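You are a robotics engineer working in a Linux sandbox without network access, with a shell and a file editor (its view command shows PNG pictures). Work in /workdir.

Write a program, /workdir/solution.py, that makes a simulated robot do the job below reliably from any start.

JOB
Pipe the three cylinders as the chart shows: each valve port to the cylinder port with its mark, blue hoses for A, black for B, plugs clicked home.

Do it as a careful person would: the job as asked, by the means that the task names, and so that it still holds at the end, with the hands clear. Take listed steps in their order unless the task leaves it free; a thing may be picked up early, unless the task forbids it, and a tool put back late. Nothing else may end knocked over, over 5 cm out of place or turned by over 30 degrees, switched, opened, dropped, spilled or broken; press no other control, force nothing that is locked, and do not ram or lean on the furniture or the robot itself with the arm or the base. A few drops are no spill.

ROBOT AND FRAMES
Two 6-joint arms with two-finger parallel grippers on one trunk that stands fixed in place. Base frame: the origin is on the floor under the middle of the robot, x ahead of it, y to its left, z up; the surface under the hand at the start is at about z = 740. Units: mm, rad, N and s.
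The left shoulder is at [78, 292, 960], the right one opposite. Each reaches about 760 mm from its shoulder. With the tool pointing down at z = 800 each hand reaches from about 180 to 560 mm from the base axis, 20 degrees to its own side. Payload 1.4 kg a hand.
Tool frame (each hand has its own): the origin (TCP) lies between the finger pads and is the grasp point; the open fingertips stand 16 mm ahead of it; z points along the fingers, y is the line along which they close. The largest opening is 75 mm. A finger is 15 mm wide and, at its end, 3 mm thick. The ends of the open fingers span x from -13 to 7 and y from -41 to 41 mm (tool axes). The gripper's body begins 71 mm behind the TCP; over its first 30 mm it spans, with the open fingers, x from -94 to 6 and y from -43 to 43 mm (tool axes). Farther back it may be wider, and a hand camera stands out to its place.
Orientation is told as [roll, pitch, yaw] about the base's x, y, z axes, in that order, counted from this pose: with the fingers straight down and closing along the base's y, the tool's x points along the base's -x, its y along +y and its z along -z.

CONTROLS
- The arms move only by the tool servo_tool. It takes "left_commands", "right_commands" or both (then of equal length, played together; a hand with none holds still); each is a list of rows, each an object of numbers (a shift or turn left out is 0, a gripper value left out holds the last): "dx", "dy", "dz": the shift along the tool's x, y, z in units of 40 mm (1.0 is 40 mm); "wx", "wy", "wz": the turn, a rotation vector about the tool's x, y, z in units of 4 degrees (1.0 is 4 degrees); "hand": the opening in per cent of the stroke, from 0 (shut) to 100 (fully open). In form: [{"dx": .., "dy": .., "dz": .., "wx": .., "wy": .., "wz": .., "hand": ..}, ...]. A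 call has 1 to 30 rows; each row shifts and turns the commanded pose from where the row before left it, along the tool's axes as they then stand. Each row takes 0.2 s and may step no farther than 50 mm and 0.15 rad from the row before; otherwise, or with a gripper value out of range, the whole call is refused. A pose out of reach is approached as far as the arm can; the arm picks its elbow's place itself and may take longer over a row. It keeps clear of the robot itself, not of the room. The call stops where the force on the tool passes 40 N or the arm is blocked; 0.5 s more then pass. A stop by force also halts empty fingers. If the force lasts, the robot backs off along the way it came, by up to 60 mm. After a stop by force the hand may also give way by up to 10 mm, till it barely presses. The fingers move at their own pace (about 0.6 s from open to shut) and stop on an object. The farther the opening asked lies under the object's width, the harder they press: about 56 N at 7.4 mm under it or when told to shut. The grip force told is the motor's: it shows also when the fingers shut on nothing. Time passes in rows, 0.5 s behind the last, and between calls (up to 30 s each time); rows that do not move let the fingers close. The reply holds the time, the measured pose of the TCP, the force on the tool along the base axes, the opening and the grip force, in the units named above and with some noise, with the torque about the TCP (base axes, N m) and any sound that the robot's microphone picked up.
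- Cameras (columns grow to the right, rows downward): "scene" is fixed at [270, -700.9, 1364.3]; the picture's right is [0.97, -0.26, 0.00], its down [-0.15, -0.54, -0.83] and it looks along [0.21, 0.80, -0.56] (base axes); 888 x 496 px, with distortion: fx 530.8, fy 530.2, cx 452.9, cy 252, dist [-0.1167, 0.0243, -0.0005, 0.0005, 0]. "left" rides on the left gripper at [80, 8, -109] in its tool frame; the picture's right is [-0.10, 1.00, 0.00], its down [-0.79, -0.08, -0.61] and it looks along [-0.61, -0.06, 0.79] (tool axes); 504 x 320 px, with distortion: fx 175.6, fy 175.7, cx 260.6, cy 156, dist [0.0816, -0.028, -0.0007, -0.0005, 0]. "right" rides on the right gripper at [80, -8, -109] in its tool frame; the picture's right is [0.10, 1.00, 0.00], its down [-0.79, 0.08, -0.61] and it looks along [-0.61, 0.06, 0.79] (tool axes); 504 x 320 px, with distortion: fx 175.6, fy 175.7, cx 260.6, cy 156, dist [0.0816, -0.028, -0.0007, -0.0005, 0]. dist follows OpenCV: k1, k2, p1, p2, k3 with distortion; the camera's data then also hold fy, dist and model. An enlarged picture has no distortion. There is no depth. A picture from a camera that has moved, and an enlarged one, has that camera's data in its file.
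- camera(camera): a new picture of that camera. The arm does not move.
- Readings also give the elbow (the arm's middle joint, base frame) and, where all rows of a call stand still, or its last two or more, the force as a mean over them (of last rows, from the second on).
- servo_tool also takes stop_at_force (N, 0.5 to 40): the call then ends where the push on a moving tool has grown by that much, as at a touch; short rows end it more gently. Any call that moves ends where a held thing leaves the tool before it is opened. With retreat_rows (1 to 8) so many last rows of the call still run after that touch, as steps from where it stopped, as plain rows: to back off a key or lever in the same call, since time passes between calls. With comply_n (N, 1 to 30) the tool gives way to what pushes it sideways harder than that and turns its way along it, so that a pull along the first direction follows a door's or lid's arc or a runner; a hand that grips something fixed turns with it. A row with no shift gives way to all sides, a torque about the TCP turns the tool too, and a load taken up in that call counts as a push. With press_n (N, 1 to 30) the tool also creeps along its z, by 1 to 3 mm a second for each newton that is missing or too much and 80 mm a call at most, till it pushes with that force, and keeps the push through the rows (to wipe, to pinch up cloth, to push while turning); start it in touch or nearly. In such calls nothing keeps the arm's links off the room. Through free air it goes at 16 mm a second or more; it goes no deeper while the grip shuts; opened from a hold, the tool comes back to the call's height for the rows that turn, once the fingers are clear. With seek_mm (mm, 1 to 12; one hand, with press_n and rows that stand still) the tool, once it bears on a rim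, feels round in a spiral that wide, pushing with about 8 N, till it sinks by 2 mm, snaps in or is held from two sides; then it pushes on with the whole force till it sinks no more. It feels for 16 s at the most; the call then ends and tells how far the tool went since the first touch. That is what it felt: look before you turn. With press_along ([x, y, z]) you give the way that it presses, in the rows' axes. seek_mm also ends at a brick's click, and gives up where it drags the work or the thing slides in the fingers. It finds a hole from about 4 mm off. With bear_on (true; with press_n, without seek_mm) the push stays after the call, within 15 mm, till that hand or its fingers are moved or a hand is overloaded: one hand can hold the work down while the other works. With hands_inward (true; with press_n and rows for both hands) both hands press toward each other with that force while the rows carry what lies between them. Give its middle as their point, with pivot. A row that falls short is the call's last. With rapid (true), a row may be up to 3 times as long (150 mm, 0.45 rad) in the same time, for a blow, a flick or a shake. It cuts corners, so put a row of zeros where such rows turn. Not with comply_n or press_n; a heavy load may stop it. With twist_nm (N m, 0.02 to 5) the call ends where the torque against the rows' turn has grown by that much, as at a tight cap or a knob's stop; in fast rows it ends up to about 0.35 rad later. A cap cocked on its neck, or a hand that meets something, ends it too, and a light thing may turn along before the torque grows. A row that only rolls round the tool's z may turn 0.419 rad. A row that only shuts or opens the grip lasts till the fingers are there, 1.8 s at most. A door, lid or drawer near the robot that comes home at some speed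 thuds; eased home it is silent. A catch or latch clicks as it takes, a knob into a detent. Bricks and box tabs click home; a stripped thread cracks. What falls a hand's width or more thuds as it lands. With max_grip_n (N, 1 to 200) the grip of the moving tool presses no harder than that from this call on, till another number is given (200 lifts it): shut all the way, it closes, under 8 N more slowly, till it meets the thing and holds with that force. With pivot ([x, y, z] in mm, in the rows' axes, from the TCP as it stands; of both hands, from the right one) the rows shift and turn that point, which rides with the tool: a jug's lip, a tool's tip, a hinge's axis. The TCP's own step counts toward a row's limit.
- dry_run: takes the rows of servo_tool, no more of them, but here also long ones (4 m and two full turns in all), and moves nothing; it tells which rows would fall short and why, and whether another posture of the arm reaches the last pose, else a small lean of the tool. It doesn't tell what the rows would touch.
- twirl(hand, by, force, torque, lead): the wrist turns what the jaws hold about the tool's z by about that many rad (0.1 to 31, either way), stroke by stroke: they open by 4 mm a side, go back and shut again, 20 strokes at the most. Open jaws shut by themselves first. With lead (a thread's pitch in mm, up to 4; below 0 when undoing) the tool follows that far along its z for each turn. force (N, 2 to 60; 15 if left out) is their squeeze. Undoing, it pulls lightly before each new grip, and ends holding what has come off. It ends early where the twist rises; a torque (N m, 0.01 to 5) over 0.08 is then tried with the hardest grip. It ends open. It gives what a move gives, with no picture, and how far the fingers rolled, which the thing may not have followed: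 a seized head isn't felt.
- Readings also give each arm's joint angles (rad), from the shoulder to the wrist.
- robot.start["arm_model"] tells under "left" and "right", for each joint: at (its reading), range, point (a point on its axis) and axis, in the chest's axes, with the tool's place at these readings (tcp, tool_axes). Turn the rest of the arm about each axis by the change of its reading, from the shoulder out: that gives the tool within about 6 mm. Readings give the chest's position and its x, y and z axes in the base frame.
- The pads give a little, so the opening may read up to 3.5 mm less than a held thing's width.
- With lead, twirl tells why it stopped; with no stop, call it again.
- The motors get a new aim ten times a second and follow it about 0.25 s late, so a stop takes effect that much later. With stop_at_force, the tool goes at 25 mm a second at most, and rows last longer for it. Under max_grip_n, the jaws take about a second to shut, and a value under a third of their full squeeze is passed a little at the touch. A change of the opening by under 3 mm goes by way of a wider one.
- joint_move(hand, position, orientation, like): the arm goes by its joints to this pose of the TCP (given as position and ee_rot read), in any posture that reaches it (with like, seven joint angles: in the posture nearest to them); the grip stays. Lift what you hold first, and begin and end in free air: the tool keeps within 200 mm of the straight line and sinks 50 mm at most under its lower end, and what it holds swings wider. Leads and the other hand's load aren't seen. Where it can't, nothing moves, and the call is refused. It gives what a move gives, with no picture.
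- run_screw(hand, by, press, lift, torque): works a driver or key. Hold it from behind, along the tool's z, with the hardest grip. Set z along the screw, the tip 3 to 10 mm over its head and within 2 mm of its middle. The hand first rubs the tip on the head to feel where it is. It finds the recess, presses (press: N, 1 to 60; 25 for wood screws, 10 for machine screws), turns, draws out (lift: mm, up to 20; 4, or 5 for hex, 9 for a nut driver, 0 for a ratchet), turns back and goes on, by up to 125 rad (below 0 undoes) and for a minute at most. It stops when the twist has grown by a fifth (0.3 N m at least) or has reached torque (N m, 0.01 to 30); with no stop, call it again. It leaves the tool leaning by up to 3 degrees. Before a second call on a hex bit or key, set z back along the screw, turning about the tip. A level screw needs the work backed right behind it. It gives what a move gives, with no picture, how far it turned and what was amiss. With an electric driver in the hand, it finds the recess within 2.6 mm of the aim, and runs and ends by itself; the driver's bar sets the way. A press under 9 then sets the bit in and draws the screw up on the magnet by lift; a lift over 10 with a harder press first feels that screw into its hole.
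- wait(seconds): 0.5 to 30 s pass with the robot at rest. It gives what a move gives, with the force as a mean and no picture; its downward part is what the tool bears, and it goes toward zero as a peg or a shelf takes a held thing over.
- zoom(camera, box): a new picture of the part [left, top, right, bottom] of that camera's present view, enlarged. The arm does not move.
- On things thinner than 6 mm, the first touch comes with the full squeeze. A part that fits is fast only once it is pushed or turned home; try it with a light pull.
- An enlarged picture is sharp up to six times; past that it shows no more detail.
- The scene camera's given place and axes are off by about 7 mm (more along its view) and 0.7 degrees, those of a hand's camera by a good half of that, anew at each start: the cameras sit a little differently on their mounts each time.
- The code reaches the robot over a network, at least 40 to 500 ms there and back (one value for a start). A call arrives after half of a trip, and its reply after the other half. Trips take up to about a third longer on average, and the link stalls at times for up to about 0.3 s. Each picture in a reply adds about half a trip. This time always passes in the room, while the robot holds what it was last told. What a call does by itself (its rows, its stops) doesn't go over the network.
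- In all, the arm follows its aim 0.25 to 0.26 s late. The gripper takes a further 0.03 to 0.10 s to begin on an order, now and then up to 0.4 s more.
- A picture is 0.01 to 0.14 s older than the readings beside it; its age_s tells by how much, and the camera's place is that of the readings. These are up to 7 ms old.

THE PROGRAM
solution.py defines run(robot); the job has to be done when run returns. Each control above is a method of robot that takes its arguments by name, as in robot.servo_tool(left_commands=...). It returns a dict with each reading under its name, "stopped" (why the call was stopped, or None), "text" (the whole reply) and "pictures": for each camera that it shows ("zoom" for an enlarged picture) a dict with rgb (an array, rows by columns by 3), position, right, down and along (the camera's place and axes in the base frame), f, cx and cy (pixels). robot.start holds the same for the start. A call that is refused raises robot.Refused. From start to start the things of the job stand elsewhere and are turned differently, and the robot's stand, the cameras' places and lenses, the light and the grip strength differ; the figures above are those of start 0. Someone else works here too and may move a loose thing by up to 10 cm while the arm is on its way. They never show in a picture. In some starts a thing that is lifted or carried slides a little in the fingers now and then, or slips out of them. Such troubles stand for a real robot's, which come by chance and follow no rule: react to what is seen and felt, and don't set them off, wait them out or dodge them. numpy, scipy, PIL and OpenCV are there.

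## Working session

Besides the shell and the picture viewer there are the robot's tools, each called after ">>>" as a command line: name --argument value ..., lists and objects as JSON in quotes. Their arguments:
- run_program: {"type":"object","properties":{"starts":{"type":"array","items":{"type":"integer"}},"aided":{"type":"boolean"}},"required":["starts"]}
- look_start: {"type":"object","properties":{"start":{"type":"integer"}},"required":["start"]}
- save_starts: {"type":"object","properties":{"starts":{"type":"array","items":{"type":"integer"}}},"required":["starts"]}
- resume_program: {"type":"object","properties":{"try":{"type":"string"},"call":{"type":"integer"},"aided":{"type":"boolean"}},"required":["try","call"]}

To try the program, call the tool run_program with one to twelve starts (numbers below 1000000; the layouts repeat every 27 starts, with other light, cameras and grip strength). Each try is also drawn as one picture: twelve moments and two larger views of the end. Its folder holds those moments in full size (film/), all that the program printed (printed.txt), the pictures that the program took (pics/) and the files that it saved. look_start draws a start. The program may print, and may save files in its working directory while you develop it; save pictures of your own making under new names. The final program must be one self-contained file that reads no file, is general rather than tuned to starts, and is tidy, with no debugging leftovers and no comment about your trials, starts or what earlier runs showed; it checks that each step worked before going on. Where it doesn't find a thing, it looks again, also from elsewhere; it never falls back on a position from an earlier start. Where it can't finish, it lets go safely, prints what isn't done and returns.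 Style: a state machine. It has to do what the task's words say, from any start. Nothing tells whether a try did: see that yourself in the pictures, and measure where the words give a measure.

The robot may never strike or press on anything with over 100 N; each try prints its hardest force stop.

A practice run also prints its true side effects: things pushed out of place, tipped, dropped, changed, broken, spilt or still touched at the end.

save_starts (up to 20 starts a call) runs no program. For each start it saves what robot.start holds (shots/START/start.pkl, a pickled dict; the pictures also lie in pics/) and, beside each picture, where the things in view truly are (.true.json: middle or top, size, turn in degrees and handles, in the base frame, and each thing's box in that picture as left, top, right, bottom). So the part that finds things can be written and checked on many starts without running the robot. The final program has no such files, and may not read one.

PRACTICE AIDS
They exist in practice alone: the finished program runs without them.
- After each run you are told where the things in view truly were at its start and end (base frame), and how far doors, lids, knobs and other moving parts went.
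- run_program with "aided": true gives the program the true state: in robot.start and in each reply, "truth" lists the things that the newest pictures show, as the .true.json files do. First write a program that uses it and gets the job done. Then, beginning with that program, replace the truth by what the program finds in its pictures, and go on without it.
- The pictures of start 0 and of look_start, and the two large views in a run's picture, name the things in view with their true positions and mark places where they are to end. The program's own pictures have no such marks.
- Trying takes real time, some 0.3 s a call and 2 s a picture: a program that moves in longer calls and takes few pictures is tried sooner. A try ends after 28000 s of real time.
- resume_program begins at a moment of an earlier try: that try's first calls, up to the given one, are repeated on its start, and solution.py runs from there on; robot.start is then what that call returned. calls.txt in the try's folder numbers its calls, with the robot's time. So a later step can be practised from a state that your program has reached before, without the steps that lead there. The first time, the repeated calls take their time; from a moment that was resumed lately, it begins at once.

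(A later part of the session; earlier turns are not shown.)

```bash
cd /workdir/dev; cat src/g_job.py
```

```text
# ---------------------------------------------------------------- the job

STEM = STEM_TIP - HEX_END
STAND_OFF = 18.0
FOREMOST_HOLD = 1.0
SURE_PLUG = 0.8
MAX_PROTRUSION = 0.8
MAX_TROUBLES = 14
MAX_MOVES = 30
SURVEY_TILES = {STROKE: ((0, 0, 176, 112), (164, 0, 340, 112), (328, 0, 504, 112), (172, 84, 348, 196)),
                0: ((60, 84, 250, 205), (270, 84, 460, 205))}
SURVEY_PLACES = ((-225, 20, 275), (-205, 200, 245), (-205, -200, 245), (-170, 90, 200), (-170, -90, 200))
CALIBRATION_VIEWS = (((-90, 280, 150), 0, 30, (0, 272, 50)), ((-130, 300, 160), 55, 25, (0, 344, 50)),
                     ((-150, 80, 170), -65, 30, (0, 0, 60)), ((-60, 50, 130), 0, 30, (0, 50, 60)))
MAX_TRIES = 7


def name(port):
    return ' '.join(port)


class Piping:
    """A state machine: each state does one step, checks it and returns the next state."""

    def __init__(self, robot):
        self.robot, self.random = robot, np.random.default_rng(0)
        self.arms = [Arm(robot, side) for side in ('right', 'left')]
        self.arm = self.arms[1]
        self.plugged, self.unseated, self.reseated = set(), set(), []
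        self.plugs, self.familiar, self.hoses, self.misses, self.tables = [], [], [], [], []
        self.planner, self.move, self.overview, self.held, self.home, self.tries = None, None, None, None, None, 0
        self.offset, self.fumbles, self.troubles = np.zeros(3), 0, 0

    def run(self):
        state = self.calibrate
        while state is not None:
            try:
                state = state()
            except (Trouble, self.robot.Refused) as trouble:
                print(f'{state.__name__}: {trouble}')
                self.troubles += 1
                state = self.recover if self.troubles < MAX_TROUBLES + 5 else None
            if state in (self.calibrate, self.survey) and (self.troubles >= MAX_TROUBLES or len(self.misses) >= MAX_MOVES):
                state = None
        self.finish()

    # ---- moves

    def anchored(self, pose):
        """The pose, drawn in as far as a held plug's hose needs if its other end is plugged."""
        if self.held is None or other_port(self.move.port) not in self.plugged:
            return pose
        way = carried(pose @ self.held, -X * BOOT_END) - carried(home_pose(other_port(self.move.port)), -X * BOOT_END)
        return shifted(pose, -unit(way) * max(np.linalg.norm(way) - HOSE_REACH, 0))

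    def travel(self, goal, opening=None):
        """Takes the working arm to the goal, by way of higher places if the straight way is not clear."""
        arm, room = self.arm, Room(self.plugged)
        arm.take_up_aim()
        arm.correction = np.eye(4)
        start, width = arm.pose(), max(arm.opening, opening or 0)
        margin = min(15, room.clearance(arm, start, width), room.clearance(arm, goal, width)) - 2
        first, last = (self.anchored(frame((min(pose[0, 3], -120), pose[1, 3], max(pose[2, 3], 150)), pose[:3, :3]))
                       for pose in (start, goal))
        drawn_in = shifted(start, [-25, 40 * arm.sign, 60])
        for detour in ([], [last], [first], [first, last], [shifted(start, 50 * Z), shifted(goal, 50 * Z)], [drawn_in]):
            if all(arm.solve(pose, margin=0.05) is not None for pose in detour):
                passed = [arm.pose(joints) for joints in arm.path([*detour, goal], 15)]
                if all(room.clearance(arm, pose, width) > margin
                       and pose[2, 3] > min(start[2, 3], goal[2, 3]) - 15 for pose in passed):
                    return self.go(*detour, goal, opening=opening)
        raise Trouble(f'the {arm.side} arm has no clear way')

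    def go(self, *poses, **manner):
        if not self.arm.move(*poses, **manner):
            self.arm.tugged |= self.arm.towing and self.arm.opening > 2 and bool(self.plugged)
            raise Trouble(f'the {self.arm.side} arm did not get there: {self.arm.hindrance}')

    def steer(self, goal, point, tolerance, step):
        """Moves until a point of the tool is on the line along which it has to go on."""
        for _ in range(5):
            self.go(goal, step=step)
            miss = carried(self.arm.pose(), point) - carried(goal, point)
            if np.linalg.norm(miss * ([0.3, 1, 1] if self.held is not None else [1, 1, 0.3])) < tolerance:
                break

    def close_on(self, grasp, depth=2):
        """From above the thing: goes down until the fingertips touch the table, and shuts them."""
        arm = self.arm
        self.steer(grasp.pose(22), np.zeros(3), 1.2, step=20)
        arm.move(grasp.pose(-depth), step=9, learn=False)
        arm.push(grasp.pose(grasp.rise(16) - grasp.rise(grasp.opening()) - depth), -Z, [2] * 4, opening=0)

    def let_go(self, retreat):
        self.arm.ease()
        self.arm.set_fingers(26)
        self.held, self.arm.towing, self.fumbles = None, False, 0
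        self.arm.move(retreat, step=18, learn=False)

    def check_grip(self):
        if self.arm.opening < 12:
            raise Trouble('the plug slipped from the fingers')

    def park(self):
        arm = self.arm
        self.travel(inverse(arm.rig()) @ frame((240, arm.sign * 420, 990), tool_axes(0, 0.25)), STROKE)

    def switch_to(self, arm):
        """Parks the working arm and goes on with this one, whose aim a stop of the other may have reset."""
        if arm is not self.arm:
            self.park()
            self.arm, arm.aim_known = arm, False

    def look_at_rig(self, pose, point):
        self.travel(pose, STROKE)
        pictures = [Picture(self.arm), close_up(self.arm, point, 3)]
        return locate(self.arm, pictures, rig_edges(self.plugged), self.random)

    def examine(self, plug, rounds):
        """The plug as a close-up shows it; None if there is none, or only one that is home in its port."""
        plug, eye = examine(self.arm, plug, self.random, rounds), self.arm.camera()[:3, 3]
        if plug is not None and abs(plug.heading) < 0.3:
            sight = unit(plug.pose()[:3, 3] - eye)
            if any(np.linalg.norm(np.cross(sight, home_pose(port)[:3, 3] - eye)) < 10 for port in self.plugged):
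                return None
        return plug

    # ---- states

    def calibrate(self):
        """Each arm finds its own fingers, then the rig, and looks at it from several sides."""
        for arm, other in (self.arms, self.arms[::-1]):
            if len(arm.calibration.views) >= 3:
                continue
            self.switch_to(arm)
            if not arm.calibration.views:
                find_fingers(arm, Picture(arm), self.random)
                if other.calibration.views:
                    arm.calibration.expect(slice(0, 4), other.calibration.values[:4], [10, 10, 6, 0.02])
            mirror = np.array([1, arm.sign, 1])
            poses = [frame(mirror * place, tool_axes(0, 0.4)) for place in (
                (-110, 90, 230), (-150, 60, 220), (-120, 200, 220), (-130, -40, 230), (-70, 130, 230))]
            if not any(arm.solve(pose) is not None and self.look_at_rig(pose, [0, pose[1, 3], 60]) for pose in poses):
                raise Trouble('the rig is not in sight')
            for place, heading, tilt, point in CALIBRATION_VIEWS:
                pose = frame(mirror * place, tool_axes(np.radians(heading * arm.sign), np.radians(tilt)))
                if arm.solve(pose) is not None:
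                    self.look_at_rig(pose, mirror * point)
            if len(arm.calibration.views) < 3:
                raise Trouble('the rig was made out in too few views')
        return self.survey

    def survey(self):
        """Maps the table, from another place each time, until there is a move to make."""
        if len(self.plugged) == len(PORTS) or any(arm.tugged for arm in self.arms):
            return self.inspect
        if len(self.tables) == len(SURVEY_PLACES):
            raise Trouble('no plug can be taken')
        place = np.array(SURVEY_PLACES[len(self.tables)]) * [1, self.arm.sign, 1]
        for arm, tilt in ((arm, tilt) for arm in sorted(self.arms, key=lambda arm: arm is not self.arm)
                          for tilt in (0.12, 0.2, 0.3)):
            pose = frame(place, tool_axes(0.1 * arm.sign, tilt))
            if arm.solve(pose) is not None and (abs(place[1]) < 50 or arm.sign * place[1] > 0):
                break
        else:
            raise Trouble('no arm reaches the place to look from')
        self.switch_to(arm)
        self.travel(pose, STROKE)
        pictures = [Picture(arm)] + [Picture(arm, box) for box in SURVEY_TILES[STROKE]]
        locate(arm, pictures, rig_edges(self.plugged), self.random)
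        arm.set_fingers(0)
        pictures += [Picture(arm, box) for box in SURVEY_TILES[0]]
        if not self.tables:
            self.familiar, self.plugs = self.plugs, []
        self.tables.append(
            TableMap([(picture, arm.camera(picture.joints)) for picture in pictures[::-1]], (-330, -560), (20, 560)))
        return self.count

    def unseen(self, colour):
        """How many loose plugs of this colour have not been found."""
        return (sum(colour_of(port) == colour for port in PORTS if port not in self.plugged)
                - sum(plug.colour == colour for plug in self.plugs))

    def count(self):
        """Finds the loose plugs on the newest map; takes a closer look at what only may be one."""
        arm, table, looks = self.arm, self.tables[-1], 0
        fitted = [Plug(colour_of(port), table.spot(home_pose(port)[:3, 3]), 0) for port in self.plugged]
        for plug in sorted(table.plugs('blue', self.random) + table.plugs('black', self.random),
                           key=lambda plug: -plug.score):
            likely = plug.score > (0.63 if plug.place[0] > -35 else 0.4)
            if likely and self.unseen(plug.colour) > 0 and looks < 10 and stands_apart(plug, self.plugs + fitted):
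                known = next((old for old in self.familiar if likeness(old, plug) > 0.98), None)
                if known is not None:
                    plug = replace(plug, height=known.height, dip=known.dip)
                elif plug.score < SURE_PLUG:
                    looks += 1
                    view, spine = View(arm), carried(inverse(arm.camera()) @ plug.pose(), np.outer((-22, 0, 27), X))
                    if not view.shows(view.pixels(spine), 0).all():
                        arm.set_fingers(STROKE * (arm.opening < STROKE / 2))
                    plug = self.examine(plug, rounds=1)
                if plug is not None and self.unseen(plug.colour) > 0 and stands_apart(plug, self.plugs):
                    self.plugs.append(plug)
        return self.plan

    def plan(self):
        """Works out which ends belong together and chooses the next move."""
        hoses, loops = [], find_loops(self.tables[0], self.plugged)
        for colour in COLOURS.values():
            ends = [plug for plug in self.plugs if plug.colour == colour] + [
                port for port in self.plugged if colour_of(port) == colour and other_port(port) not in self.plugged]
            hoses += find_hoses(self.tables, colour, ends, self.unseen(colour), self.hoses, loops)
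        self.planner = Planner(self.arms, self.plugged, self.tables[0], self.plugs, hoses, loops, self.misses)
        self.move = self.planner.choose(may_drag=len(self.tables) > 1)
        if self.move is None:
            return self.survey
        self.hoses, self.tables = remembered(hoses, self.hoses), []
        self.misses.append(self.move.grasp)
        self.switch_to(self.move.grasp.arm)
        self.travel(self.move.grasp.pose(HOVER), self.move.grasp.opening())
        self.overview = Picture(self.arm)
        locate(self.arm, [self.overview], rig_edges(self.plugged), self.random, least=130)
        return self.pick if self.move.port else self.drag

    def drag(self):
        """Takes a hose, and lifts it until its plug comes to lie where it can be taken."""
        arm, piece = self.arm, self.move.grasp.plug
        table = TableMap([(self.overview, arm.camera(self.overview.joints))], (-330, -560), (20, 560))
        grasp = replace(self.move.grasp, plug=table.centred(piece))
        if not grasp.fits(self.planner.room):
            grasp = self.planner.grasp(grasp.plug, arm, not grasp.forward(), ANY_TILT)
            if grasp is None:
                raise Trouble('there is no room to take the hose')
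            self.go(grasp.pose(HOVER), opening=grasp.opening())
        self.close_on(grasp, depth=4)
        if arm.opening > 6.5:
            raise Trouble(f'the fingers shut to {arm.opening:.0f} mm, not on one hose')
        top, down = map(self.move.grasp.carrying, (self.move.landing, self.move.spot))
        arm.towing = True
        arm.move(grasp.pose(45), top, learn=False)
        arm.move(down, learn=False)
        self.let_go(shifted(down, HOVER * Z))
        return self.survey

    def pick(self):
        """Looks at the plug from close by, takes it and lifts it."""
        arm, grasp = self.arm, self.move.grasp
        plug = self.examine(grasp.plug, rounds=4)
        if plug is None or plug.colour != grasp.plug.colour:
            raise Trouble('the plug is not where it was seen')
        grasp = replace(grasp, plug=plug)
        if not grasp.fits(self.planner.room):
            grasp = self.planner.grasp(plug, arm, not grasp.forward(), (grasp.tilt,))
        if grasp is None:
            raise Trouble('there is no room to take the plug')
        if (grasp.swing, grasp.lean) != (self.move.grasp.swing, self.move.grasp.lean):
            arm.move(grasp.pose(HOVER), opening=grasp.opening())
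        self.close_on(grasp)
        if not 13 < arm.opening < 18.2:
            raise Trouble(f'the fingers shut to {arm.opening:.0f} mm, not on the plug alone')
        self.held, arm.towing = grasp.held(), True
        self.go(self.anchored(grasp.pose(HOVER)))
        self.check_grip()
        return self.lay_down if self.move.spot else self.hoist if self.move.landing else self.align

    def hoist(self):
        """Lifts the plug until its hose hangs free of all that lay over it, then lays the hose back on top.
        The far plug leaves the table and comes down again slowly, so that it does not swing."""
        arm, landing = self.arm, self.move.landing
        drawn, hanging, arc = hoisting(self.move.grasp, landing)
        self.hoses = [hose for hose in self.hoses if self.move.grasp.plug not in hose.ends]
        self.go(*drawn, shifted(hanging[0], -LIFT_OFF * Z), learn=False)
        for pose in (shifted(hanging[0], -LIFT_OFF / 2 * Z), hanging[0]):
            self.go(pose, step=2.2, learn=False)
        for pose in hanging[1:]:
            self.go(pose, step=10, learn=False)
        arm.towing = False
        self.go(arc[0], step=2.2, learn=False)
        self.go(*arc[1:], step=16, learn=False)
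        self.check_grip()
        self.hoses.append(Hose((self.move.grasp.plug, landing), None, NO_LINK))
        arm.towing = True
        return self.align

    def lay_down(self):
        """Lays the held plug on the chosen spot, to be taken anew."""
        spot = self.move.grasp.at(self.move.spot)
        self.travel(self.anchored(spot.pose(50)))
        self.arm.move(spot.pose(2), step=18, learn=False)
        self.let_go(shifted(self.arm.pose(), HOVER * Z))
        self.relink(self.move.spot)
        return self.survey

    def relink(self, end):
        """Notes where the plug that was taken is now."""
        for hose in self.hoses:
            hose.ends = tuple(end if old is self.move.grasp.plug else old for old in hose.ends)

    def sight(self, learn=True):
        """Sees how the held plug sits in the fingers, and where the hand is before the rig."""
        arm, colour = self.arm, colour_of(self.move.port)
        self.check_grip()
        close = close_up(arm, carried(arm.pose() @ self.held, 5 * X), 5.5)
        hidden, close.hidden = close.hidden, np.zeros_like(close.hidden)
        for doubt in (spread([4.5, 0.8, 3], [3, 8, 2]), spread([6, 1, 4], [3, 15, 3])):
            held, agreement = fit_plug(close, arm.true_mount(), colour, self.held, doubt, self.random)
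            if agreement > PLUG_AGREEMENT:
                break
        else:
            raise Trouble('the plug is not made out in the fingers')
        if boot_colour(close, inverse(arm.true_mount()) @ held, colour) != colour:
            raise Trouble(f'the plug in the fingers is not a {colour} one')
        self.held, close.hidden = unrolled(held, self.held), hidden
        pictures = [Picture(arm), close_up(arm, PORTS[self.move.port], 2.2), close]
        for picture in pictures:
            picture.hide(carried(inverse(arm.true_mount()) @ self.held, grid((-45, 16), (-10, 10), (-10, 10))))
        return locate(arm, pictures, rig_edges(self.plugged), self.random, learn)

    def aim(self):
        """Chooses how the held plug is to lie in its port."""
        self.home = insertion(self.arm, self.move.port, self.held, Room(self.plugged))
        if self.home is None or inverse(self.held)[0, 3] > FOREMOST_HOLD:
            raise Trouble(f'the plug sits too badly in the fingers for {name(self.move.port)}')

    def tool_at(self, depth):
        """The tool's pose with the stem so deep in the port."""
        return self.home @ frame(X * (depth - STEM)) @ inverse(self.held)

    def tip(self):
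        """Where the stem's tip is, from the mouth of the port."""
        return carried(self.arm.pose() @ self.held, X * STEM_TIP) - PORTS[self.move.port]

    def align(self):
        """Brings the plug before its port, and sees exactly how both lie."""
        self.aim()
        self.travel(self.anchored(shifted(self.tool_at(-STAND_OFF), [-35, 0, 35])))
        for gap in (STAND_OFF, STAND_OFF + 20):
            self.steer(self.tool_at(-gap), np.zeros(3), 5, step=15)
            if self.sight():
                self.aim()
                self.tries, self.offset = 0, 0.6 * Z
                return self.enter
        raise Trouble('the rig is not made out from before the port')

    def enter(self):
        """Slides the stem into the bore, and looks whether it is in. If it has met the rim instead,
        the next aim allows for how far off it was."""
        arm, correction = self.arm, self.arm.correction
        arm.sounds = ''
        self.steer(shifted(self.tool_at(-4), self.offset), carried(self.held, X * STEM_TIP), 0.8, step=7)
        arm.move(shifted(self.tool_at(9), self.offset), step=3.5, learn=False)
        arm.push(shifted(self.tool_at(11), self.offset), X, (2, 4, 5, 5))
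        seen, tip = self.sight(learn=False), self.tip()
        arm.correction = correction
        if 'snap' in arm.sounds or seen and tip[0] > 4 and np.linalg.norm(tip[1:]) < 2.5:
            return self.press
        miss = seen * tip + self.random.normal(0, 0.3 * self.tries, 3)
        self.offset = np.clip(self.offset - 0.55 * miss, -9, 9) * [0, 1, 1]
        return self.back_out

    def back_out(self):
        self.arm.move(shifted(self.arm.pose(), -X * (max(self.tip()[0], 0) + 14)), step=7, learn=False)
        self.arm.take_up_aim()
        self.tries += 1
        if self.tries >= MAX_TRIES:
            raise Trouble(f'the plug does not go into {name(self.move.port)}')
        self.aim()
        return self.enter

    def press(self):
        """Pushes the plug, harder each time, until it is heard to snap home."""
        arm = self.arm
        for force in (24, 28):
            arm.thrust(shifted(self.tool_at(STEM + 2), self.offset / 2), force)
            if 'snap' in arm.sounds:
                return self.release
        self.tries += 2
        return self.back_out

    def release(self):
        self.plugged.add(self.move.port)
        self.relink(self.move.port)
        self.let_go(shifted(self.arm.pose(), [-12, 0, 60]))
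        return self.confirm

    def confirm(self):
        """Sees that the plug has stayed in its port."""
        if np.isinf(protrusion(self.arm, self.move.port, self.random)):
            self.plugged.remove(self.move.port)
            raise Trouble(f'the plug has come out of {name(self.move.port)}')
        self.misses, self.troubles = [], 0
        return self.survey

    def inspect(self):
        """Looks at every port once more, in case a later move has drawn a plug out."""
        for arm in sorted(self.arms, key=lambda arm: arm is not self.arm):
            self.switch_to(arm)
            for across in arm.sign * np.array([70, 270]):
                pose = frame((-110, across, 215), tool_axes(0, TILT))
                if arm.solve(pose) is not None and self.look_at_rig(pose, [0, across, 60]):
                    for port in sorted(port for port in self.plugged if abs(PORTS[port][1] - across) < 80):
                        gap = protrusion(arm, port, self.random)
                        self.unseated.discard(port)
                        if np.isinf(gap):
                            self.plugged.remove(port)
                            return self.survey
                        if gap > MAX_PROTRUSION:
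                            self.unseated.add(port)
                        if gap > MAX_PROTRUSION and self.reseated.count(port) < 3:
                            self.move = Move(Grasp(arm, Plug(colour_of(port), PORTS[port][:2] - [HEX_END + gap, 0], 0)), port)
                            return self.reseat
        for arm in self.arms:
            arm.tugged = False
        return None if len(self.plugged) == len(PORTS) else self.survey

    def reseat(self):
        """Takes a plug that has been drawn partly out of its port, and pushes it home again."""
        arm, grasp = self.arm, self.move.grasp
        self.reseated.append(self.move.port)
        pose = shifted(grasp.pose(), Z * (PORTS[self.move.port][2] - PLUG_HEIGHT))
        self.travel(shifted(pose, [-10, 0, 45]), 26)
        locate(arm, [Picture(arm), close_up(arm, PORTS[self.move.port], 2.2)], rig_edges(self.plugged), self.random)
        self.steer(shifted(pose, 25 * Z), np.zeros(3), 1.2, step=10)
        self.steer(pose, np.zeros(3), 1.2, step=7)
        arm.set_fingers(0)
        if 13 < arm.opening < 18.2:
            arm.thrust(shifted(pose, X * (PORTS[self.move.port][0] - HEX_END + 2 - grasp.plug.place[0])), 24)
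        self.let_go(shifted(arm.pose(), [-12, 0, 60]))
        return self.survey

    def recover(self):
        """Frees the hand, a held plug being laid on the table first, and starts over from a fresh look."""
        arm, pose = self.arm, self.arm.pose()
        self.tables, self.plugs, self.fumbles = [], [], self.fumbles + 1
        if self.held is not None and arm.opening > 12 and self.fumbles < 4:
            grasp, plug = self.move.grasp, pose @ self.held
            move = self.planner.handover(grasp.plug, self.move.port, [grasp]) if self.fumbles == 1 else None
            below = Plug(grasp.plug.colour, np.clip(plug[:2, 3], *OPEN_TABLE), np.arctan2(plug[1, 0], plug[0, 0]))
            self.move.spot = below if self.fumbles > 1 else grasp.plug if move is None else move.spot
            if pose[0, 3] > -70 and pose[2, 3] > 40:
                arm.move(shifted(pose, -30 * X), step=10, learn=False)
            return self.lay_down
        if pose[2, 3] < HOVER or arm.towing:
            up = pose[:3, :3] @ [-np.sin(TILT), 0, -np.cos(TILT)]
            retreats = [shifted(pose, HOVER * up + aside) for aside in (0, [-15, 30 * arm.sign, 0], [-40, 70 * arm.sign, 0])]
            self.let_go(next((retreat for retreat in retreats if arm.solve(retreat, margin=0.05) is not None), pose))
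        self.fumbles = 0
        return self.calibrate

    def finish(self):
        """Takes both hands clear and tells what is left."""
        try:
            self.park()
        except (Trouble, self.robot.Refused) as trouble:
            print(f'finish: {trouble}')
        left = [name(port) for port in PORTS if port not in self.plugged - self.unseated]
        print('Not done: no plug is home in ' + ', '.join(left) if left else 'All six hoses are piped.')


def run(robot):
    Piping(robot).run()
```

```bash
cd /workdir/dev; cat src/e_zplug.py src/f_plan.py
```

```text
# ---------------------------------------------------------------- a plug from close by

HEX_CORNER = 8.66
BEVEL = 0.45
BOOT_RADII = (5.9, 3.55)
STEM_RADIUS = 3.0
PLUG_AGREEMENT = 0.37
GOOD_AGREEMENT = 0.44
PLUG_PROFILE = ((-BOOT_END - 0.01, -BOOT_END, -HEX_END, 0.01 - HEX_END, HEX_END, HEX_END + 0.01, STEM_TIP, STEM_TIP + 0.01),
                (2.5, BOOT_RADII[1], BOOT_RADII[0], 7.4, 7.4, STEM_RADIUS, STEM_RADIUS, 0))


def radial(angle):
    return np.cos(angle) * Z + np.sin(angle) * Y


def plug_edges(colour, roll, eye):
    """The edges of a plug, its hexagon rolled so far, that show from this point of its frame."""
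    edges, channel, none = Edges(0.12), NOT_BLUE if colour == 'blue' else LIGHT, np.zeros(3)
    for angle in roll + np.arange(6) * np.pi / 3:
        first, second = HEX_CORNER * radial(angle), HEX_CORNER * radial(angle + np.pi / 3)
        face, neighbour = radial(angle + np.pi / 6), radial(angle - np.pi / 6)
        facing, rear, front = face @ eye > 7.5, -HEX_END * X, HEX_END * X
        if facing:
            edges.line(rear + BEVEL * X + first, rear + BEVEL * X + second, -face, none, LIGHT, 7)
            edges.line(front + first, front + second, face, none, ANY_CHANGE, 7, 0.8)
        else:
            edges.line(rear + first, rear + second, face, none, ANY_CHANGE, 5, 0.6)
        if facing or neighbour @ eye > 7.5:
            edges.line(rear + first, front + first, unit(np.cross(X, eye)), none, ANY_CHANGE, 6, 0.4)
    edges.circle(-HEX_END * X, Z, Y, BOOT_RADII[0], channel, 28)
    edges.circle(-BOOT_END * X, Z, Y, BOOT_RADII[1], ANY_CHANGE, 14, weight=0.6)
    edges.circle(STEM_TIP * X, Z, Y, STEM_RADIUS, ANY_CHANGE, 10, weight=0.5)
    taper, bearing = (BOOT_RADII[0] - BOOT_RADII[1]) / (BOOT_END - HEX_END), np.arctan2(eye[1], eye[2])
    grazing = np.arccos(np.clip((BOOT_RADII[0] + taper * (eye[0] + HEX_END)) / np.hypot(*eye[1:]), -1, 1))
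    for side in (1, -1):
        out = radial(bearing + side * grazing)
        edges.line(BOOT_RADII[0] * out - HEX_END * X, BOOT_RADII[1] * out - BOOT_END * X, out, none, channel, 7)
        out = STEM_RADIUS * radial(bearing + side * np.pi / 2)
        edges.line(out + HEX_END * X, out + STEM_TIP * X, out, none, ANY_CHANGE, 6, 0.6)
    points = edges.rows[:, None, :3]
    rays = points + unit(eye - points) * np.arange(0.5, 40)[:, None]
    covered = np.linalg.norm(rays[..., 1:], axis=-1) < np.interp(rays[..., 0], *PLUG_PROFILE) - 0.15
    return edges.only(~covered.any(1))


class Grain:
    """Where a picture has edges, faint or strong, and which way they run: a complex number of
    twice the edge's angle for each pixel."""

    def __init__(self, picture):
        self.picture, self.blurs = picture, {}
        lifted = cv2.GaussianBlur(16 * np.sqrt(picture.rgb + 4), (0, 0), 0.9)
        squares = ((np.gradient(lifted, axis=1) + 1j * np.gradient(lifted, axis=0)) ** 2).mean(2)
        squares = squares / (cv2.GaussianBlur(np.abs(squares), (0, 0), 3) + 0.5 * np.abs(squares) + 1)
        self.field = np.dstack([squares.real, squares.imag]).astype(np.float32)

    def scores(self, edges, seen, centre, twists, blur):
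        """The mean agreement with the edges, blurred by so many mm, for each twist of the pose."""
        rows, _, normals, scale = edges.in_view(self.picture, seen)
        if not len(rows):
            return np.zeros(len(twists))
        sigma = round(max(blur * np.median(scale), 0.5), 1)
        if sigma not in self.blurs:
            self.blurs[sigma] = cv2.GaussianBlur(self.field, (0, 0), sigma)
        turns = Rotation.from_rotvec(twists[:, 3:]).as_matrix()
        points = (rows[:, :3] - centre) @ turns.transpose(0, 2, 1) + centre + twists[:, None, :3]
        pixels = self.picture.pixels(carried(seen, points)).astype(np.float32)
        doubled = np.c_[normals[:, 0] ** 2 - normals[:, 1] ** 2, 2 * normals[:, 0] * normals[:, 1]]
        return (cv2.remap(self.blurs[sigma], pixels, None, cv2.INTER_LINEAR) * doubled).sum(2) @ rows[:, 13] / edges.rows[:, 13].sum()


def fit_plug(picture, camera, colour, expected, doubt, random):
    """A plug's pose near the expected one, and how well its edges agree with the picture.
    The doubt is that of a twist about the middle of the hexagon's rear face."""
    grain, expected, centre, starts, fits = Grain(picture), inverse(camera) @ expected, -HEX_END * X, [], []
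    for roll in np.arange(5) * np.pi / 15:
        edges = plug_edges(colour, roll, inverse(expected)[:3, 3])
        twists = random.multivariate_normal(np.zeros(6), doubt, 5000)
        for twist in twists[np.argsort(-grain.scores(edges, expected, centre, twists, 0.5))[:6]]:
            seen = expected @ twist_frame(twist, centre)
            for blur in (0.4, 0.3, 0.2):
                trials = random.multivariate_normal(np.zeros(6), blur ** 2 * sight_doubt(seen), 250)
                scores = grain.scores(edges, seen, centre, trials, blur)
                seen = seen @ twist_frame(trials[np.argsort(-scores)[:3]].mean(0), centre)
            starts.append((scores.max(), roll, seen))
    for _, roll, seen in sorted(starts, key=lambda start: -start[0])[:8]:
        edges = plug_edges(colour, roll, inverse(seen)[:3, 3])
        seen = edges.fit([picture], seen, centre, doubt + spread(0, [6, 0, 0]), (0.7, 0.5, 0.4, 0.3))[0]
        fits.append((camera @ seen, grain.scores(edges, seen, centre, np.zeros((1, 6)), 0.1)[0]))
    return max(fits, key=lambda fit: fit[1])


def boot_colour(picture, seen, supposed):
    """The colour of the boot of a plug with the pose `seen` in the camera's frame; the supposed one unless it clearly shows."""
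    eye = unit(inverse(seen)[:3, 3])
    points = [along * X + 4 * radial(np.arctan2(eye[1], eye[2]) + aside)
              for along, aside in grid(np.linspace(-21, -15, 5), np.linspace(-0.8, 0.8, 5))]
    column, row = np.clip(picture.pixels(carried(seen, points)), 0, picture.size - 1).astype(int).T
    blue = picture.channels[row, column, NOT_BLUE] < -42
    black = ~blue & (picture.channels[row, column, LIGHT] < 0.75 * np.median(picture.channels[..., LIGHT]))
    return supposed if eye[0] > 0.5 or max(blue.mean(), black.mean()) < 0.8 else 'blue' if blue.mean() > 0.5 else 'black'


def examine(arm, plug, random, rounds):
    """The loose plug as a close-up shows it, or None if there is no plug. One that does not show
    well where it was expected is sought higher up and more aslant, for so many rounds."""
    picture = close_up(arm, carried(plug.pose(), 2 * X), 6)
    camera, raised = arm.camera(picture.joints), replace(plug, height=PLUG_HEIGHT + 12, dip=0.15).pose()
    pose, agreement = fit_plug(picture, camera, plug.colour, plug.pose(), spread([3.5, 3.5, 1.5], [3, 6, 4]), random)
    for _ in range(rounds):
        if agreement < GOOD_AGREEMENT:
            rough = fit_plug(picture, camera, plug.colour, raised, spread(7, [3, 10, 6]), random)[0]
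            fit = fit_plug(picture, camera, plug.colour, rough, 2 * sight_doubt(inverse(camera) @ rough), random)
            if fit[1] > GOOD_AGREEMENT:
                pose, agreement = fit
    if agreement < PLUG_AGREEMENT:
        return None
    colour = boot_colour(picture, inverse(camera) @ pose, plug.colour)
    place, eye, dip = pose[:3, 3], camera[:3, 3], -np.arcsin(pose[2, 0])
    height = max(place[2], PLUG_HEIGHT + HEX_END * max(abs(dip) - 0.03, 0))
    place = place + (eye - place) * (height - place[2]) / (eye[2] - place[2])
    return Plug(colour, place[:2], np.arctan2(pose[1, 0], pose[0, 0]), plug.score, height, dip)


def protrusion(arm, port, random):
    """How far a close-up shows the port's plug to stand out of its home; infinite if it shows the bare rings."""
    picture = close_up(arm, PORTS[port] - 10 * X, 5)
    camera, rings, home = arm.camera(picture.joints), add_rings(Edges(), port), home_pose(port)
    pose, agreement = fit_plug(picture, camera, colour_of(port), shifted(home, -3 * X), spread([4, 2, 2], [3, 2, 2]), random)
    if agreement > 0.3:
        miss, sight = (pose - home)[:3, 3], pose[:3, 3] - camera[:3, 3]
        return miss[2] * sight[0] / sight[2] - miss[0]
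    seen = rings.search(picture, inverse(camera), PORTS[port], spread(2.5, 0.1), (1.5, 1, 0.7), random)
    _, _, count, share = rings.fit([picture], seen, PORTS[port], spread(1, 0.1), (1.5, 1.2))
    return np.inf if count * share > 0.7 * len(rings.rows) else 0.0


def sight_doubt(seen):
    """How a pose that looks nearly right may still be off: mostly along the line of sight."""
    sight = unit(inverse(seen)[:3, 3])
    return spread(1.2, [9, 6, 4]) + 60 * np.pad(np.outer(sight, sight), (0, 3))
# ---------------------------------------------------------------- room to move, grasps and plans

TILT = np.radians(30)
ANY_TILT = (TILT, 0.1, -0.3)
FINGERTIP_DROP = 17.2
FINGERTIP_REACH = 16.0
HOVER = 90.0
HOSE_REACH = 385.0
HANGING = 520.0
LIFT_OFF = 100.0
TOWING = 110.0
TOWING_ARC = ((0, 425), (260, 425), (420, 320), (520, 170))
LANDINGS = ((-105, 365), (-125, 330), (-130, 365), (-90, 330), (-150, 365))
LAST_LANDINGS = ((-170, 365), (-150, 365), (-190, 365), (-130, 365), (-105, 365))
HANDOVER = 10.0
CROSSING = 6.0
AWKWARD = 22.0
BURDEN = 40.0
CYLINDER_FIRST = 20.0
UPPER_VALVES = (('valve', '2A'), ('valve', '2B'))
OPEN_TABLE = np.array([(-200, -480), (-85, 480)])
RIG_BOXES = [((0, -439, 0), (104, 439, 11)), ((0, -115, 0), (60, 115, 76)), ((20, -115, 0), (60, 115, 96)),
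             ((0, 186, 0), (34, 440, 76)), ((0, -440, 0), (34, -186, 76)), ((50, -130, 0), (84, 130, 154))]
GRASP_ANGLES = [(0, 0), (12, 0), (24, 0), (0, 12), (12, 12), (-12, 12), (0, 22), (12, 22), (-12, 22), (24, 12)]


@lru_cache
def gripper_points(opening):
    """Points on the fingers, the body and the camera, in the tool's frame."""
    depths = np.linspace(-13, 71, 11)
    fronts = np.interp(depths, (-16, 4, 20, 33, 41, 46), (-2, -18, -33, -52, -74, -93))
    widths = opening / 2 + np.interp(depths, (-14, 14, 30, 50, 70), (2, 7, 12, 20, 25))
    fingers = [grid(np.linspace(front, 7, 6), (-width, width), [-depth])
               for depth, front, width in zip(depths, fronts, widths)]
    return np.vstack([*fingers, grid(np.linspace(-94, 6, 8), np.linspace(-43, 43, 6), (-71, -101)),
                      grid(np.linspace(60, 105, 4), np.linspace(-30, 30, 5), (-100, -135))])


class Room:
    """What the gripper has to keep clear of: the rig, the plugs in it and the robot's own foot."""

    def __init__(self, plugged):
        sticking_out = [(mouth - [BOOT_END + HEX_END if port in plugged else 0, 9, 9], mouth + [FITTING, 9, 9])
                        for port, mouth in PORTS.items()]
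        self.low, self.high = np.array(RIG_BOXES + sticking_out, float).transpose(1, 0, 2)

    def clearance(self, arm, pose, opening):
        points = carried(pose, gripper_points(round(opening)))
        outside = np.maximum(np.maximum(self.low - points[:, None], points[:, None] - self.high), 0)
        return np.sqrt((outside ** 2).sum(-1).min())

    @staticmethod
    def clear_of_foot(arm, pose):
        points = carried(arm.rig() @ pose, [(0, 0, -110), (80, 0, -109), (-94, 0, -85)])
        ahead = points[:, 0] + np.minimum(np.abs(points[:, 1]), 300) / 15 > (241, 203, 190)
        off_shoulder = np.linalg.norm((points - arm.chain.points[0])[:, :2], axis=1) > 132
        return np.all(ahead & off_shoulder | (points[:, 2] > 895))

    def admits(self, arm, poses, opening, margin=3.5):
        """Whether the gripper has room in all these poses, and the arm reaches the first and the last."""
        return (all(self.clear_of_foot(arm, pose) and self.clearance(arm, pose, opening) > margin for pose in poses)
                and all(arm.solve(pose) is not None for pose in (poses[0], poses[-1])))


@dataclass(eq=False)
class Grasp:
    """A way to take a plug from the table: the tool swung off the plug's heading and leant sideways."""
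    arm: Arm
    plug: Plug
    swing: float = 0.0
    lean: float = 0.0
    cost: float = 0.0
    tilt: float = TILT

    def opening(self):
        return 27 + 24 * abs(np.sin(self.swing)) - 8 * abs(self.lean)

    def rise(self, opening):
        """How far the TCP stands over the plug's axis when the lower fingertip touches the table."""
        return FINGERTIP_DROP + ((opening / 2 + 2) * abs(np.sin(self.lean)) - PLUG_HEIGHT) / np.cos(self.lean)

    def behind(self):
        """How far the TCP stands behind the fingertips, seen from above."""
        return FINGERTIP_REACH * np.sin(self.tilt)

    def dip(self):
        """As much of the plug's dip as the tool follows."""
        return np.clip(self.plug.dip * np.cos(self.swing), -0.24, 0.16)

    def pose(self, height=0.0):
        axes = rotation(Z * (self.plug.heading + self.swing)) @ rotation(X * self.lean)
        dipped, behind = axes @ rotation(Y * self.dip()), self.behind() - 6 * abs(self.lean)
        place = self.plug.pose()[:3, 3] + dipped @ [-behind, 0, self.rise(self.opening())] + height * axes[:, 2]
        return frame(place, dipped @ tool_axes(0, self.tilt))

    def held(self):
        """The plug's pose in the tool's frame, once the fingers have lined it up."""
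        plug = level_frame((self.behind(), 0, -self.rise(16)), 0 if self.forward() else np.pi)
        return frame(axes=tool_axes(0, self.tilt).T @ rotation(-Y * self.dip())) @ plug @ frame(axes=rotation(Y * self.plug.dip))

    def forward(self):
        return np.cos(self.swing) > 0

    def at(self, spot):
        """The same hold on the plug, lying on that spot."""
        return Grasp(self.arm, spot, 0 if self.forward() else np.pi, tilt=self.tilt)

    def carrying(self, piece):
        """The tool's pose with the piece of hose in this place, tilted as suits the room before the rig."""
        return replace(self, plug=piece, tilt=min(self.tilt + 0.6, TILT)).pose()

    def fits(self, room):
        return room.admits(self.arm, [self.pose(height) for height in (0, 20, 40, 65, HOVER)], self.opening())


def insertion(arm, port, held, room):
    """The plug's pose at home in the port, rolled as the arm needs it; None if the arm can't get there."""
    for roll in np.radians([0, -12, 12, -24, 24]):
        home = home_pose(port) @ frame(axes=rotation(X * roll))
        if room.admits(arm, [shifted(home, -X * gap) @ inverse(held) for gap in (-2, 20, 45)], 26, margin=1.0):
            return home
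    return None


def open_ports(plugged):
    """The ports that may come next. A begun hose is finished first; the hoses of the upper
    cylinder come last and begin at the valve, as they hang in front of it."""
    left = [port for port in PORTS if port not in plugged]
    begun = [port for port in left if other_port(port) in plugged]
    return begun or [port for port in left if port[1][0] != '2'] or [port for port in left if port[0] == 'valve']


def landing_spots(port):
    """Where the far plug of a hose that begins at this port may lie: towards its other port, so that
    the hose need not cross itself, and for the last hoses well in front of the other loops."""
< truncated lines 278-358 >
...t(layer, [hose.route, *plugs], 0, 20)
        return cv2.GaussianBlur(layer, (0, 0), 18)

    def crowding(self, place, gone=None):
        """What it costs to leave a plug here, among other things or away from the open table."""
        astray = np.linalg.norm(place - np.clip(place, *OPEN_TABLE))
        return 70 * self.table.sample(self.crowd(gone), place[None])[0] + astray / 5

    def covers(self, plug):
        """The hoses that lie on top of this plug's hose."""
        return [other for hose in self.hoses if hose.holds(plug) for other in self.hoses if self.table.lies_under(hose, other)]

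    def weaving(self, plug, place):
        """What it costs to carry the plug to this place over other hoses, above all over one that lies on its own."""
        way = np.linspace(plug.place, place, 60)
        return sum(BURDEN if hose in self.covers(plug) else CROSSING if hose.is_loose() else CROSSING / 4
                   for hose in self.courses if (cdist(way, hose.route) < 8).any() and not hose.holds(plug))

    def clutter(self, plug):
        """What it costs that other plugs or hoses lie where the fingers come down, or would be pinched too."""
        axes = rotation(Z * plug.heading)[:2, :2]
        places = plug.place + patch(np.arange(-10, 9, 3), (-16, -14, -12, 12, 14, 16)) @ axes.T
        taken, gap = self.table.sample(self.hose_layer, places, outside=1.0), np.inf
        for other in self.plugs:
            if np.linalg.norm(other.place - plug.place) > 5:
                taken = np.maximum(taken, other.distances(places) < 8)
        for hose, (course, rise) in self.courses.items():
            if not hose.holds(plug):
                along, across = ((course - plug.place) @ axes).T
                gap = min(gap, np.hypot(np.maximum(np.abs(along + 3 + rise / 5) - plug.SPAN, 0), across).min())
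        return 8 * np.sort(taken)[-4:].mean() + np.interp(gap, (3, 9, 15), (2 * AWKWARD, AWKWARD + 4, 0))

    def grasp(self, plug, arm, backward=False, tilts=(TILT,)):
        """The arm's best way to take the plug, or None. Only the first tilt suits the ports."""
        base = self.clutter(plug) + stretch(arm, plug.place)
        options = [Grasp(arm, plug, side * swing + np.pi * backward, side * lean,
                         base + 6 * abs(swing) + 18 * lean + 4 * (TILT - tilt), tilt)
                   for tilt in tilts[:1 if plug.place[0] > -130 else None]
                   for swing, lean in np.radians(GRASP_ANGLES[:None if tilt == TILT else 4]) for side in (1, -1)]
        for option in options:
            option.cost += sum(3 + 4 * (miss.arm is arm and (miss.swing, miss.lean) == (option.swing, option.lean))
                               for miss in self.misses if np.linalg.norm(miss.plug.place - plug.place) < 15)
        return next((o for o in sorted(options, key=lambda option: option.cost) if o.fits(self.room)), None)

    def takers(self, port):
        """The arms that can put a plug into the port and, if it is a hose's first, lay the hose out before that."""
        middle = Plug(colour_of(port), np.array([-130, PORTS[port][1]]), 0)
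        return [arm for arm in self.arms if insertion(arm, port, Grasp(arm, middle).held(), self.room) is not None and (
            other_port(port) in self.plugged or any(hoisting(Grasp(arm, middle), spot) for spot in landing_spots(port)[:2]))]

    def handiness(self, port, rank):
        """In how many ways a plug on one of this port's landing spots could be taken to the other port."""
        spot, far_port = landing_spots(port)[rank], other_port(port)
        grasps = (Grasp(arm, replace(spot, heading=spot.heading + turn)) for arm in self.arms for turn in (-0.2, 0.2))
        return sum(grasp.fits(self.room) and insertion(grasp.arm, far_port, grasp.held(), self.room) is not None
                   for grasp in grasps)

    def landings(self, plug, port):
        """Spots for the far plug of a hose that begins with this plug at this port, with their costs; the best first."""
        options = []
        for rank, spot in enumerate(landing_spots(port)):
            alike = sum(likeness(spot, other) for other in self.plugs if other is not plug)
            crowding = np.mean([self.crowding(spot.point(along), plug) for along in (0, -30, -60)])
            options.append((crowding + 4 * max(2 - self.handiness(port, rank), 0) + 5 * alike + rank ** 2 / 4, spot))
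        return sorted(options, key=lambda option: option[0])

    def onward(self, spot, port):
        """Roughly what it costs to take a plug from this spot to the port."""
        first = other_port(port) not in self.plugged
        reach = min((stretch(arm, spot.place) for arm in self.takers(port)), default=0)
        return reach + first * doubling(spot, landing_spots(port)[0])

    def spots(self, plug, port, later):
        """Clear spots, the best first: those from which an arm could take the plug straight to the port,
        or, if it is to be taken later, those that no loop is going to cover."""
        anchor = home_pose(other_port(port))[:2, 3] if other_port(port) in self.plugged else None
        options = []
        for place in grid((-110.0, -135, -160, -185), np.arange(-360, 361, 30)):
            spots = [Plug(plug.colour, place, heading) for heading in np.radians([0, -35, 35, -70, 70, -100, 100])]
            detour, backing = np.linalg.norm(place - plug.place), (plug.place - place) @ (plug.point(1) - plug.place)
            if (detour > 30 and (anchor is None or np.linalg.norm(place - anchor) < HOSE_REACH)
                    and not (later and any(shelter(spots[0], end) for end in PORTS if end[1] != port[1]))):
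                cost = (self.crowding(place) + self.weaving(plug, place) + abs(place[1] - PORTS[port][1]) / 200
                        + (detour + later * max(backing, 0)) / 80)
                options += [(cost + abs(spot.heading) / 2 + abs(wrapped(spot.heading - plug.heading))
                             + self.onward(spot, port) / 4, spot) for spot in spots]
        return (spot for _, spot in sorted(options, key=lambda option: option[0])[:250]
                if later or any(Grasp(arm, spot).fits(self.room) for arm in self.takers(port)))

    def handover(self, plug, port, grasps=None, later=False):
        """A move that lays the plug down where an arm can take it on to the port, or None."""
        grasps = grasps or [self.grasp(plug, arm, backward, ANY_TILT) for backward in (False, True) for arm in self.arms]
        grasps = sorted(filter(None, grasps), key=lambda grasp: grasp.cost + 5 * (not grasp.forward()))
        for spot in self.spots(plug, port, later) if grasps else ():
            for grasp in grasps:
                if grasp.at(spot).fits(self.room):
                    return Move(grasp, port, spot, cost=HANDOVER + grasp.cost + self.onward(spot, port)
                                + self.weaving(plug, spot.place))
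        return None

    def precaution(self, move):
        """A move that lays a plug aside if, once this move's loop is made, its hose would have none free; or None."""
        moves = []
        for hose in self.hoses:
            plugs = list(filter(None, hose.ends))
            if hose.is_loose() and not hose.holds(move.grasp.plug) and all(
                    any(shelter(plug, port) > AWKWARD / 2 for port in (*self.plugged, move.port)) for plug in plugs):
                last = next(port for port in UPPER_VALVES if colour_of(port) == hose.colour())
                moves += [self.handover(plug, last, later=True) for plug in plugs]
        harmless = [move for move in filter(None, moves)
                    if move.grasp.cost < AWKWARD / 2 and self.weaving(move.grasp.plug, move.spot.place) < CROSSING]
        return min(harmless, key=lambda move: move.cost, default=None)

    def direct(self, plug, port):
        """The best move that takes the plug straight to the port, or None."""
        for grasp in sorted(filter(None, (self.grasp(plug, arm) for arm in self.takers(port))), key=lambda g: g.cost):
            if other_port(port) in self.plugged:
                return Move(grasp, port, cost=grasp.cost)
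            for cost, spot in self.landings(plug, port):
                if hoisting(grasp, spot) is not None:
                    cost += grasp.cost + doubling(plug, spot) - self.landings(plug, port)[0][0]
                    return Move(grasp, port, landing=spot, cost=cost)
        return None

    def prospect(self, hoses, plugged):
        """The least that the loops are going to hinder in taking these loose hoses, in the best order."""
        costs = []
        for port in [port for port in open_ports(plugged) if port[0] == 'valve']:
            for hose in [hose for hose in hoses if hose.colour() == colour_of(port)]:
                first = min(max((shelter(plug, end) for end in plugged), default=0) + doubling(plug, landing_spots(port)[0])
                            for plug in filter(None, hose.ends))
                costs.append(first + self.prospect(hoses - {hose}, plugged | {port, other_port(port)}))
        return min(costs, default=0)

    def burden(self, hose):
        """What it costs to lift this hose from under the hoses and plugs that lie on top of it."""
        hidden = hose.route[self.table.sample(hose.colour(), hose.route) < 0.35]
        plugs = sum((plug.distances(hidden) < 5).any() for plug in self.plugs if not hose.holds(plug))
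        return BURDEN * (len(self.covers(hose.ends[0])) + plugs / 3)

    def outlook(self, hose, port):
        """What it costs, beyond the move itself, to begin this hose at this port: for what lies
        on top of it, and for the hoses that its loop is going to cover."""
        plugged = frozenset(end for begun in (*self.plugged, port) for end in (begun, other_port(begun)))
        others = frozenset(other for other in self.hoses if other.is_loose() and not other.holds(hose.ends[0]))
        return (self.landings(hose.ends[0], port)[0][0] + self.burden(hose) + self.prospect(others, plugged)
                - hose.route[:, 0].mean() / 40 + CYLINDER_FIRST * (port[0] == 'cylinder'))

    def lifts(self, hose, piece, length):
        """Ways to lift the piece that lies so far along a hose and set it down again, each with its cost: the tail beyond
        it is to bring its plug to a clear place. A loose hose goes high enough to shed the loops, and is let go where it
        cannot fall on the rig; a begun one stays on its leash."""
        (near, far), loose = hose.ends, hose.is_loose()
        anchor = np.r_[hose.route[0], 0] if loose else carried(home_pose(near), -X * BOOT_END)
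        tail, leash = max(HOSE_LENGTH - length, 15) + BOOT_END, length + (100 if loose else -50)
        high = min(tail + 15 + loose * np.interp(tail, (60, 90), (0, 100)), anchor[2] + 0.9 * leash)
        low = min(0.6 * tail + 10, high)
        for place in grid((-50, -80, -120, -160), anchor[1] + np.arange(-400, 401, 25)):
            span, way = np.linalg.norm(place - anchor[:2]), unit(place - anchor[:2])
            rest, heading = place + 0.85 * tail * way, np.arctan2(way[1], way[0])
            turn = abs(wrapped(heading - piece.heading))
            if (0.6 * leash < np.hypot(span, low - anchor[2]) < leash and turn < 2 and rest[0] > self.table.front + 40
                    and np.linalg.norm(rest - (hose.route[-1] if far is None else far.place)) > 50):
                top = anchor[:2] + way * min(span, np.sqrt(leash ** 2 - (high - anchor[2]) ** 2))
                cost = self.crowding(rest) + np.linalg.norm(place - piece.place) / 60 + turn + (tail / 70) ** 2
                yield (cost + loose * max(place[0] + low + 50, 0) / 5, piece,
                       Piece(piece.colour, top, heading, height=high), Piece(piece.colour, place, heading, height=low))

    def drag(self, hose):
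        """A move that takes the hose itself and lifts its far end out into the open, or None."""
        colour, route, options, best = hose.colour(), hose.route, [], None
        for k in range(24, len(route) - 3):
            way = route[k + 2] - route[k - 2]
            piece = Piece(colour, route[k], np.arctan2(way[1], way[0]))
            if (self.table.front + 15 < route[k, 0] < -20 and self.table.sample(colour, route[k - 2:k + 3]).mean() > 0.15
                    and self.clutter(piece) < AWKWARD / 2 and all(plug.distances(route[k:k + 1]) > 20 for plug in self.plugs)):
                options += sorted(self.lifts(hose, piece, k * TRACE_STEP), key=lambda option: option[0])[:8]
        for cost, piece, top, down in sorted(options, key=lambda option: option[0]):
            for grasp in (self.grasp(piece, arm, backward, ANY_TILT) for arm in self.arms for backward in (False, True)
                          if best is None or cost + self.clutter(piece) < best.cost):
                if grasp and (best is None or cost + grasp.cost < best.cost) and self.room.admits(
                        grasp.arm, [grasp.carrying(spot) for spot in (top, down)], 26):
                    best = Move(grasp, None, down, top, cost + grasp.cost)
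        return best

    def choose(self, may_drag):
        """The cheapest move, or None if there is none."""
        hoses, ports = self.hoses + [hose.reversed() for hose in self.hoses], open_ports(self.plugged)
        begun = [hose for hose in hoses if hose.ends[0] in [other_port(port) for port in ports]]
        loose = [(hose, port) for hose in hoses if hose.is_loose() and hose.ends[0] is not None for port in ports
                 if hose.colour() == colour_of(port) and other_port(port) not in self.plugged and self.takers(port)]
        wishes = [(0, hose.ends[1], other_port(hose.ends[0])) for hose in begun if hose.ends[1] is not None]
        wishes += [(self.outlook(hose, port), hose.ends[0], port) for hose, port in loose]
        best = Move(None, None, cost=np.inf)
        for manner, least in ((self.direct, 0), (self.handover, HANDOVER)):
            for cost, plug, port in sorted(wishes, key=lambda wish: wish[0]):
                move = manner(plug, port) if cost + least + self.clutter(plug) < best.cost else None
                if move is not None:
                    move.cost += cost + 2 * AWKWARD * (move.grasp.cost > AWKWARD)
                    best = min(best, move, key=lambda move: move.cost)
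        bearable = AWKWARD * (1.8 if begun and not self.misses else 1)
        uncovered, dragged = {hose for hose, _ in loose if not self.covers(hose.ends[0])}, ()
        if may_drag if best.grasp is None else best.grasp.cost > bearable:
            dragged = begun or uncovered or {hose for hose, _ in loose}
        elif best.grasp and not begun and self.covers(best.grasp.plug) and len(self.misses) < 2:
            dragged = uncovered
        best = min(filter(None, map(self.drag, dragged)), key=lambda move: move.cost, default=best)
        if best.port and best.landing and len(self.misses) < 4:
            return self.precaution(best) or best
        return best if best.grasp else None
```

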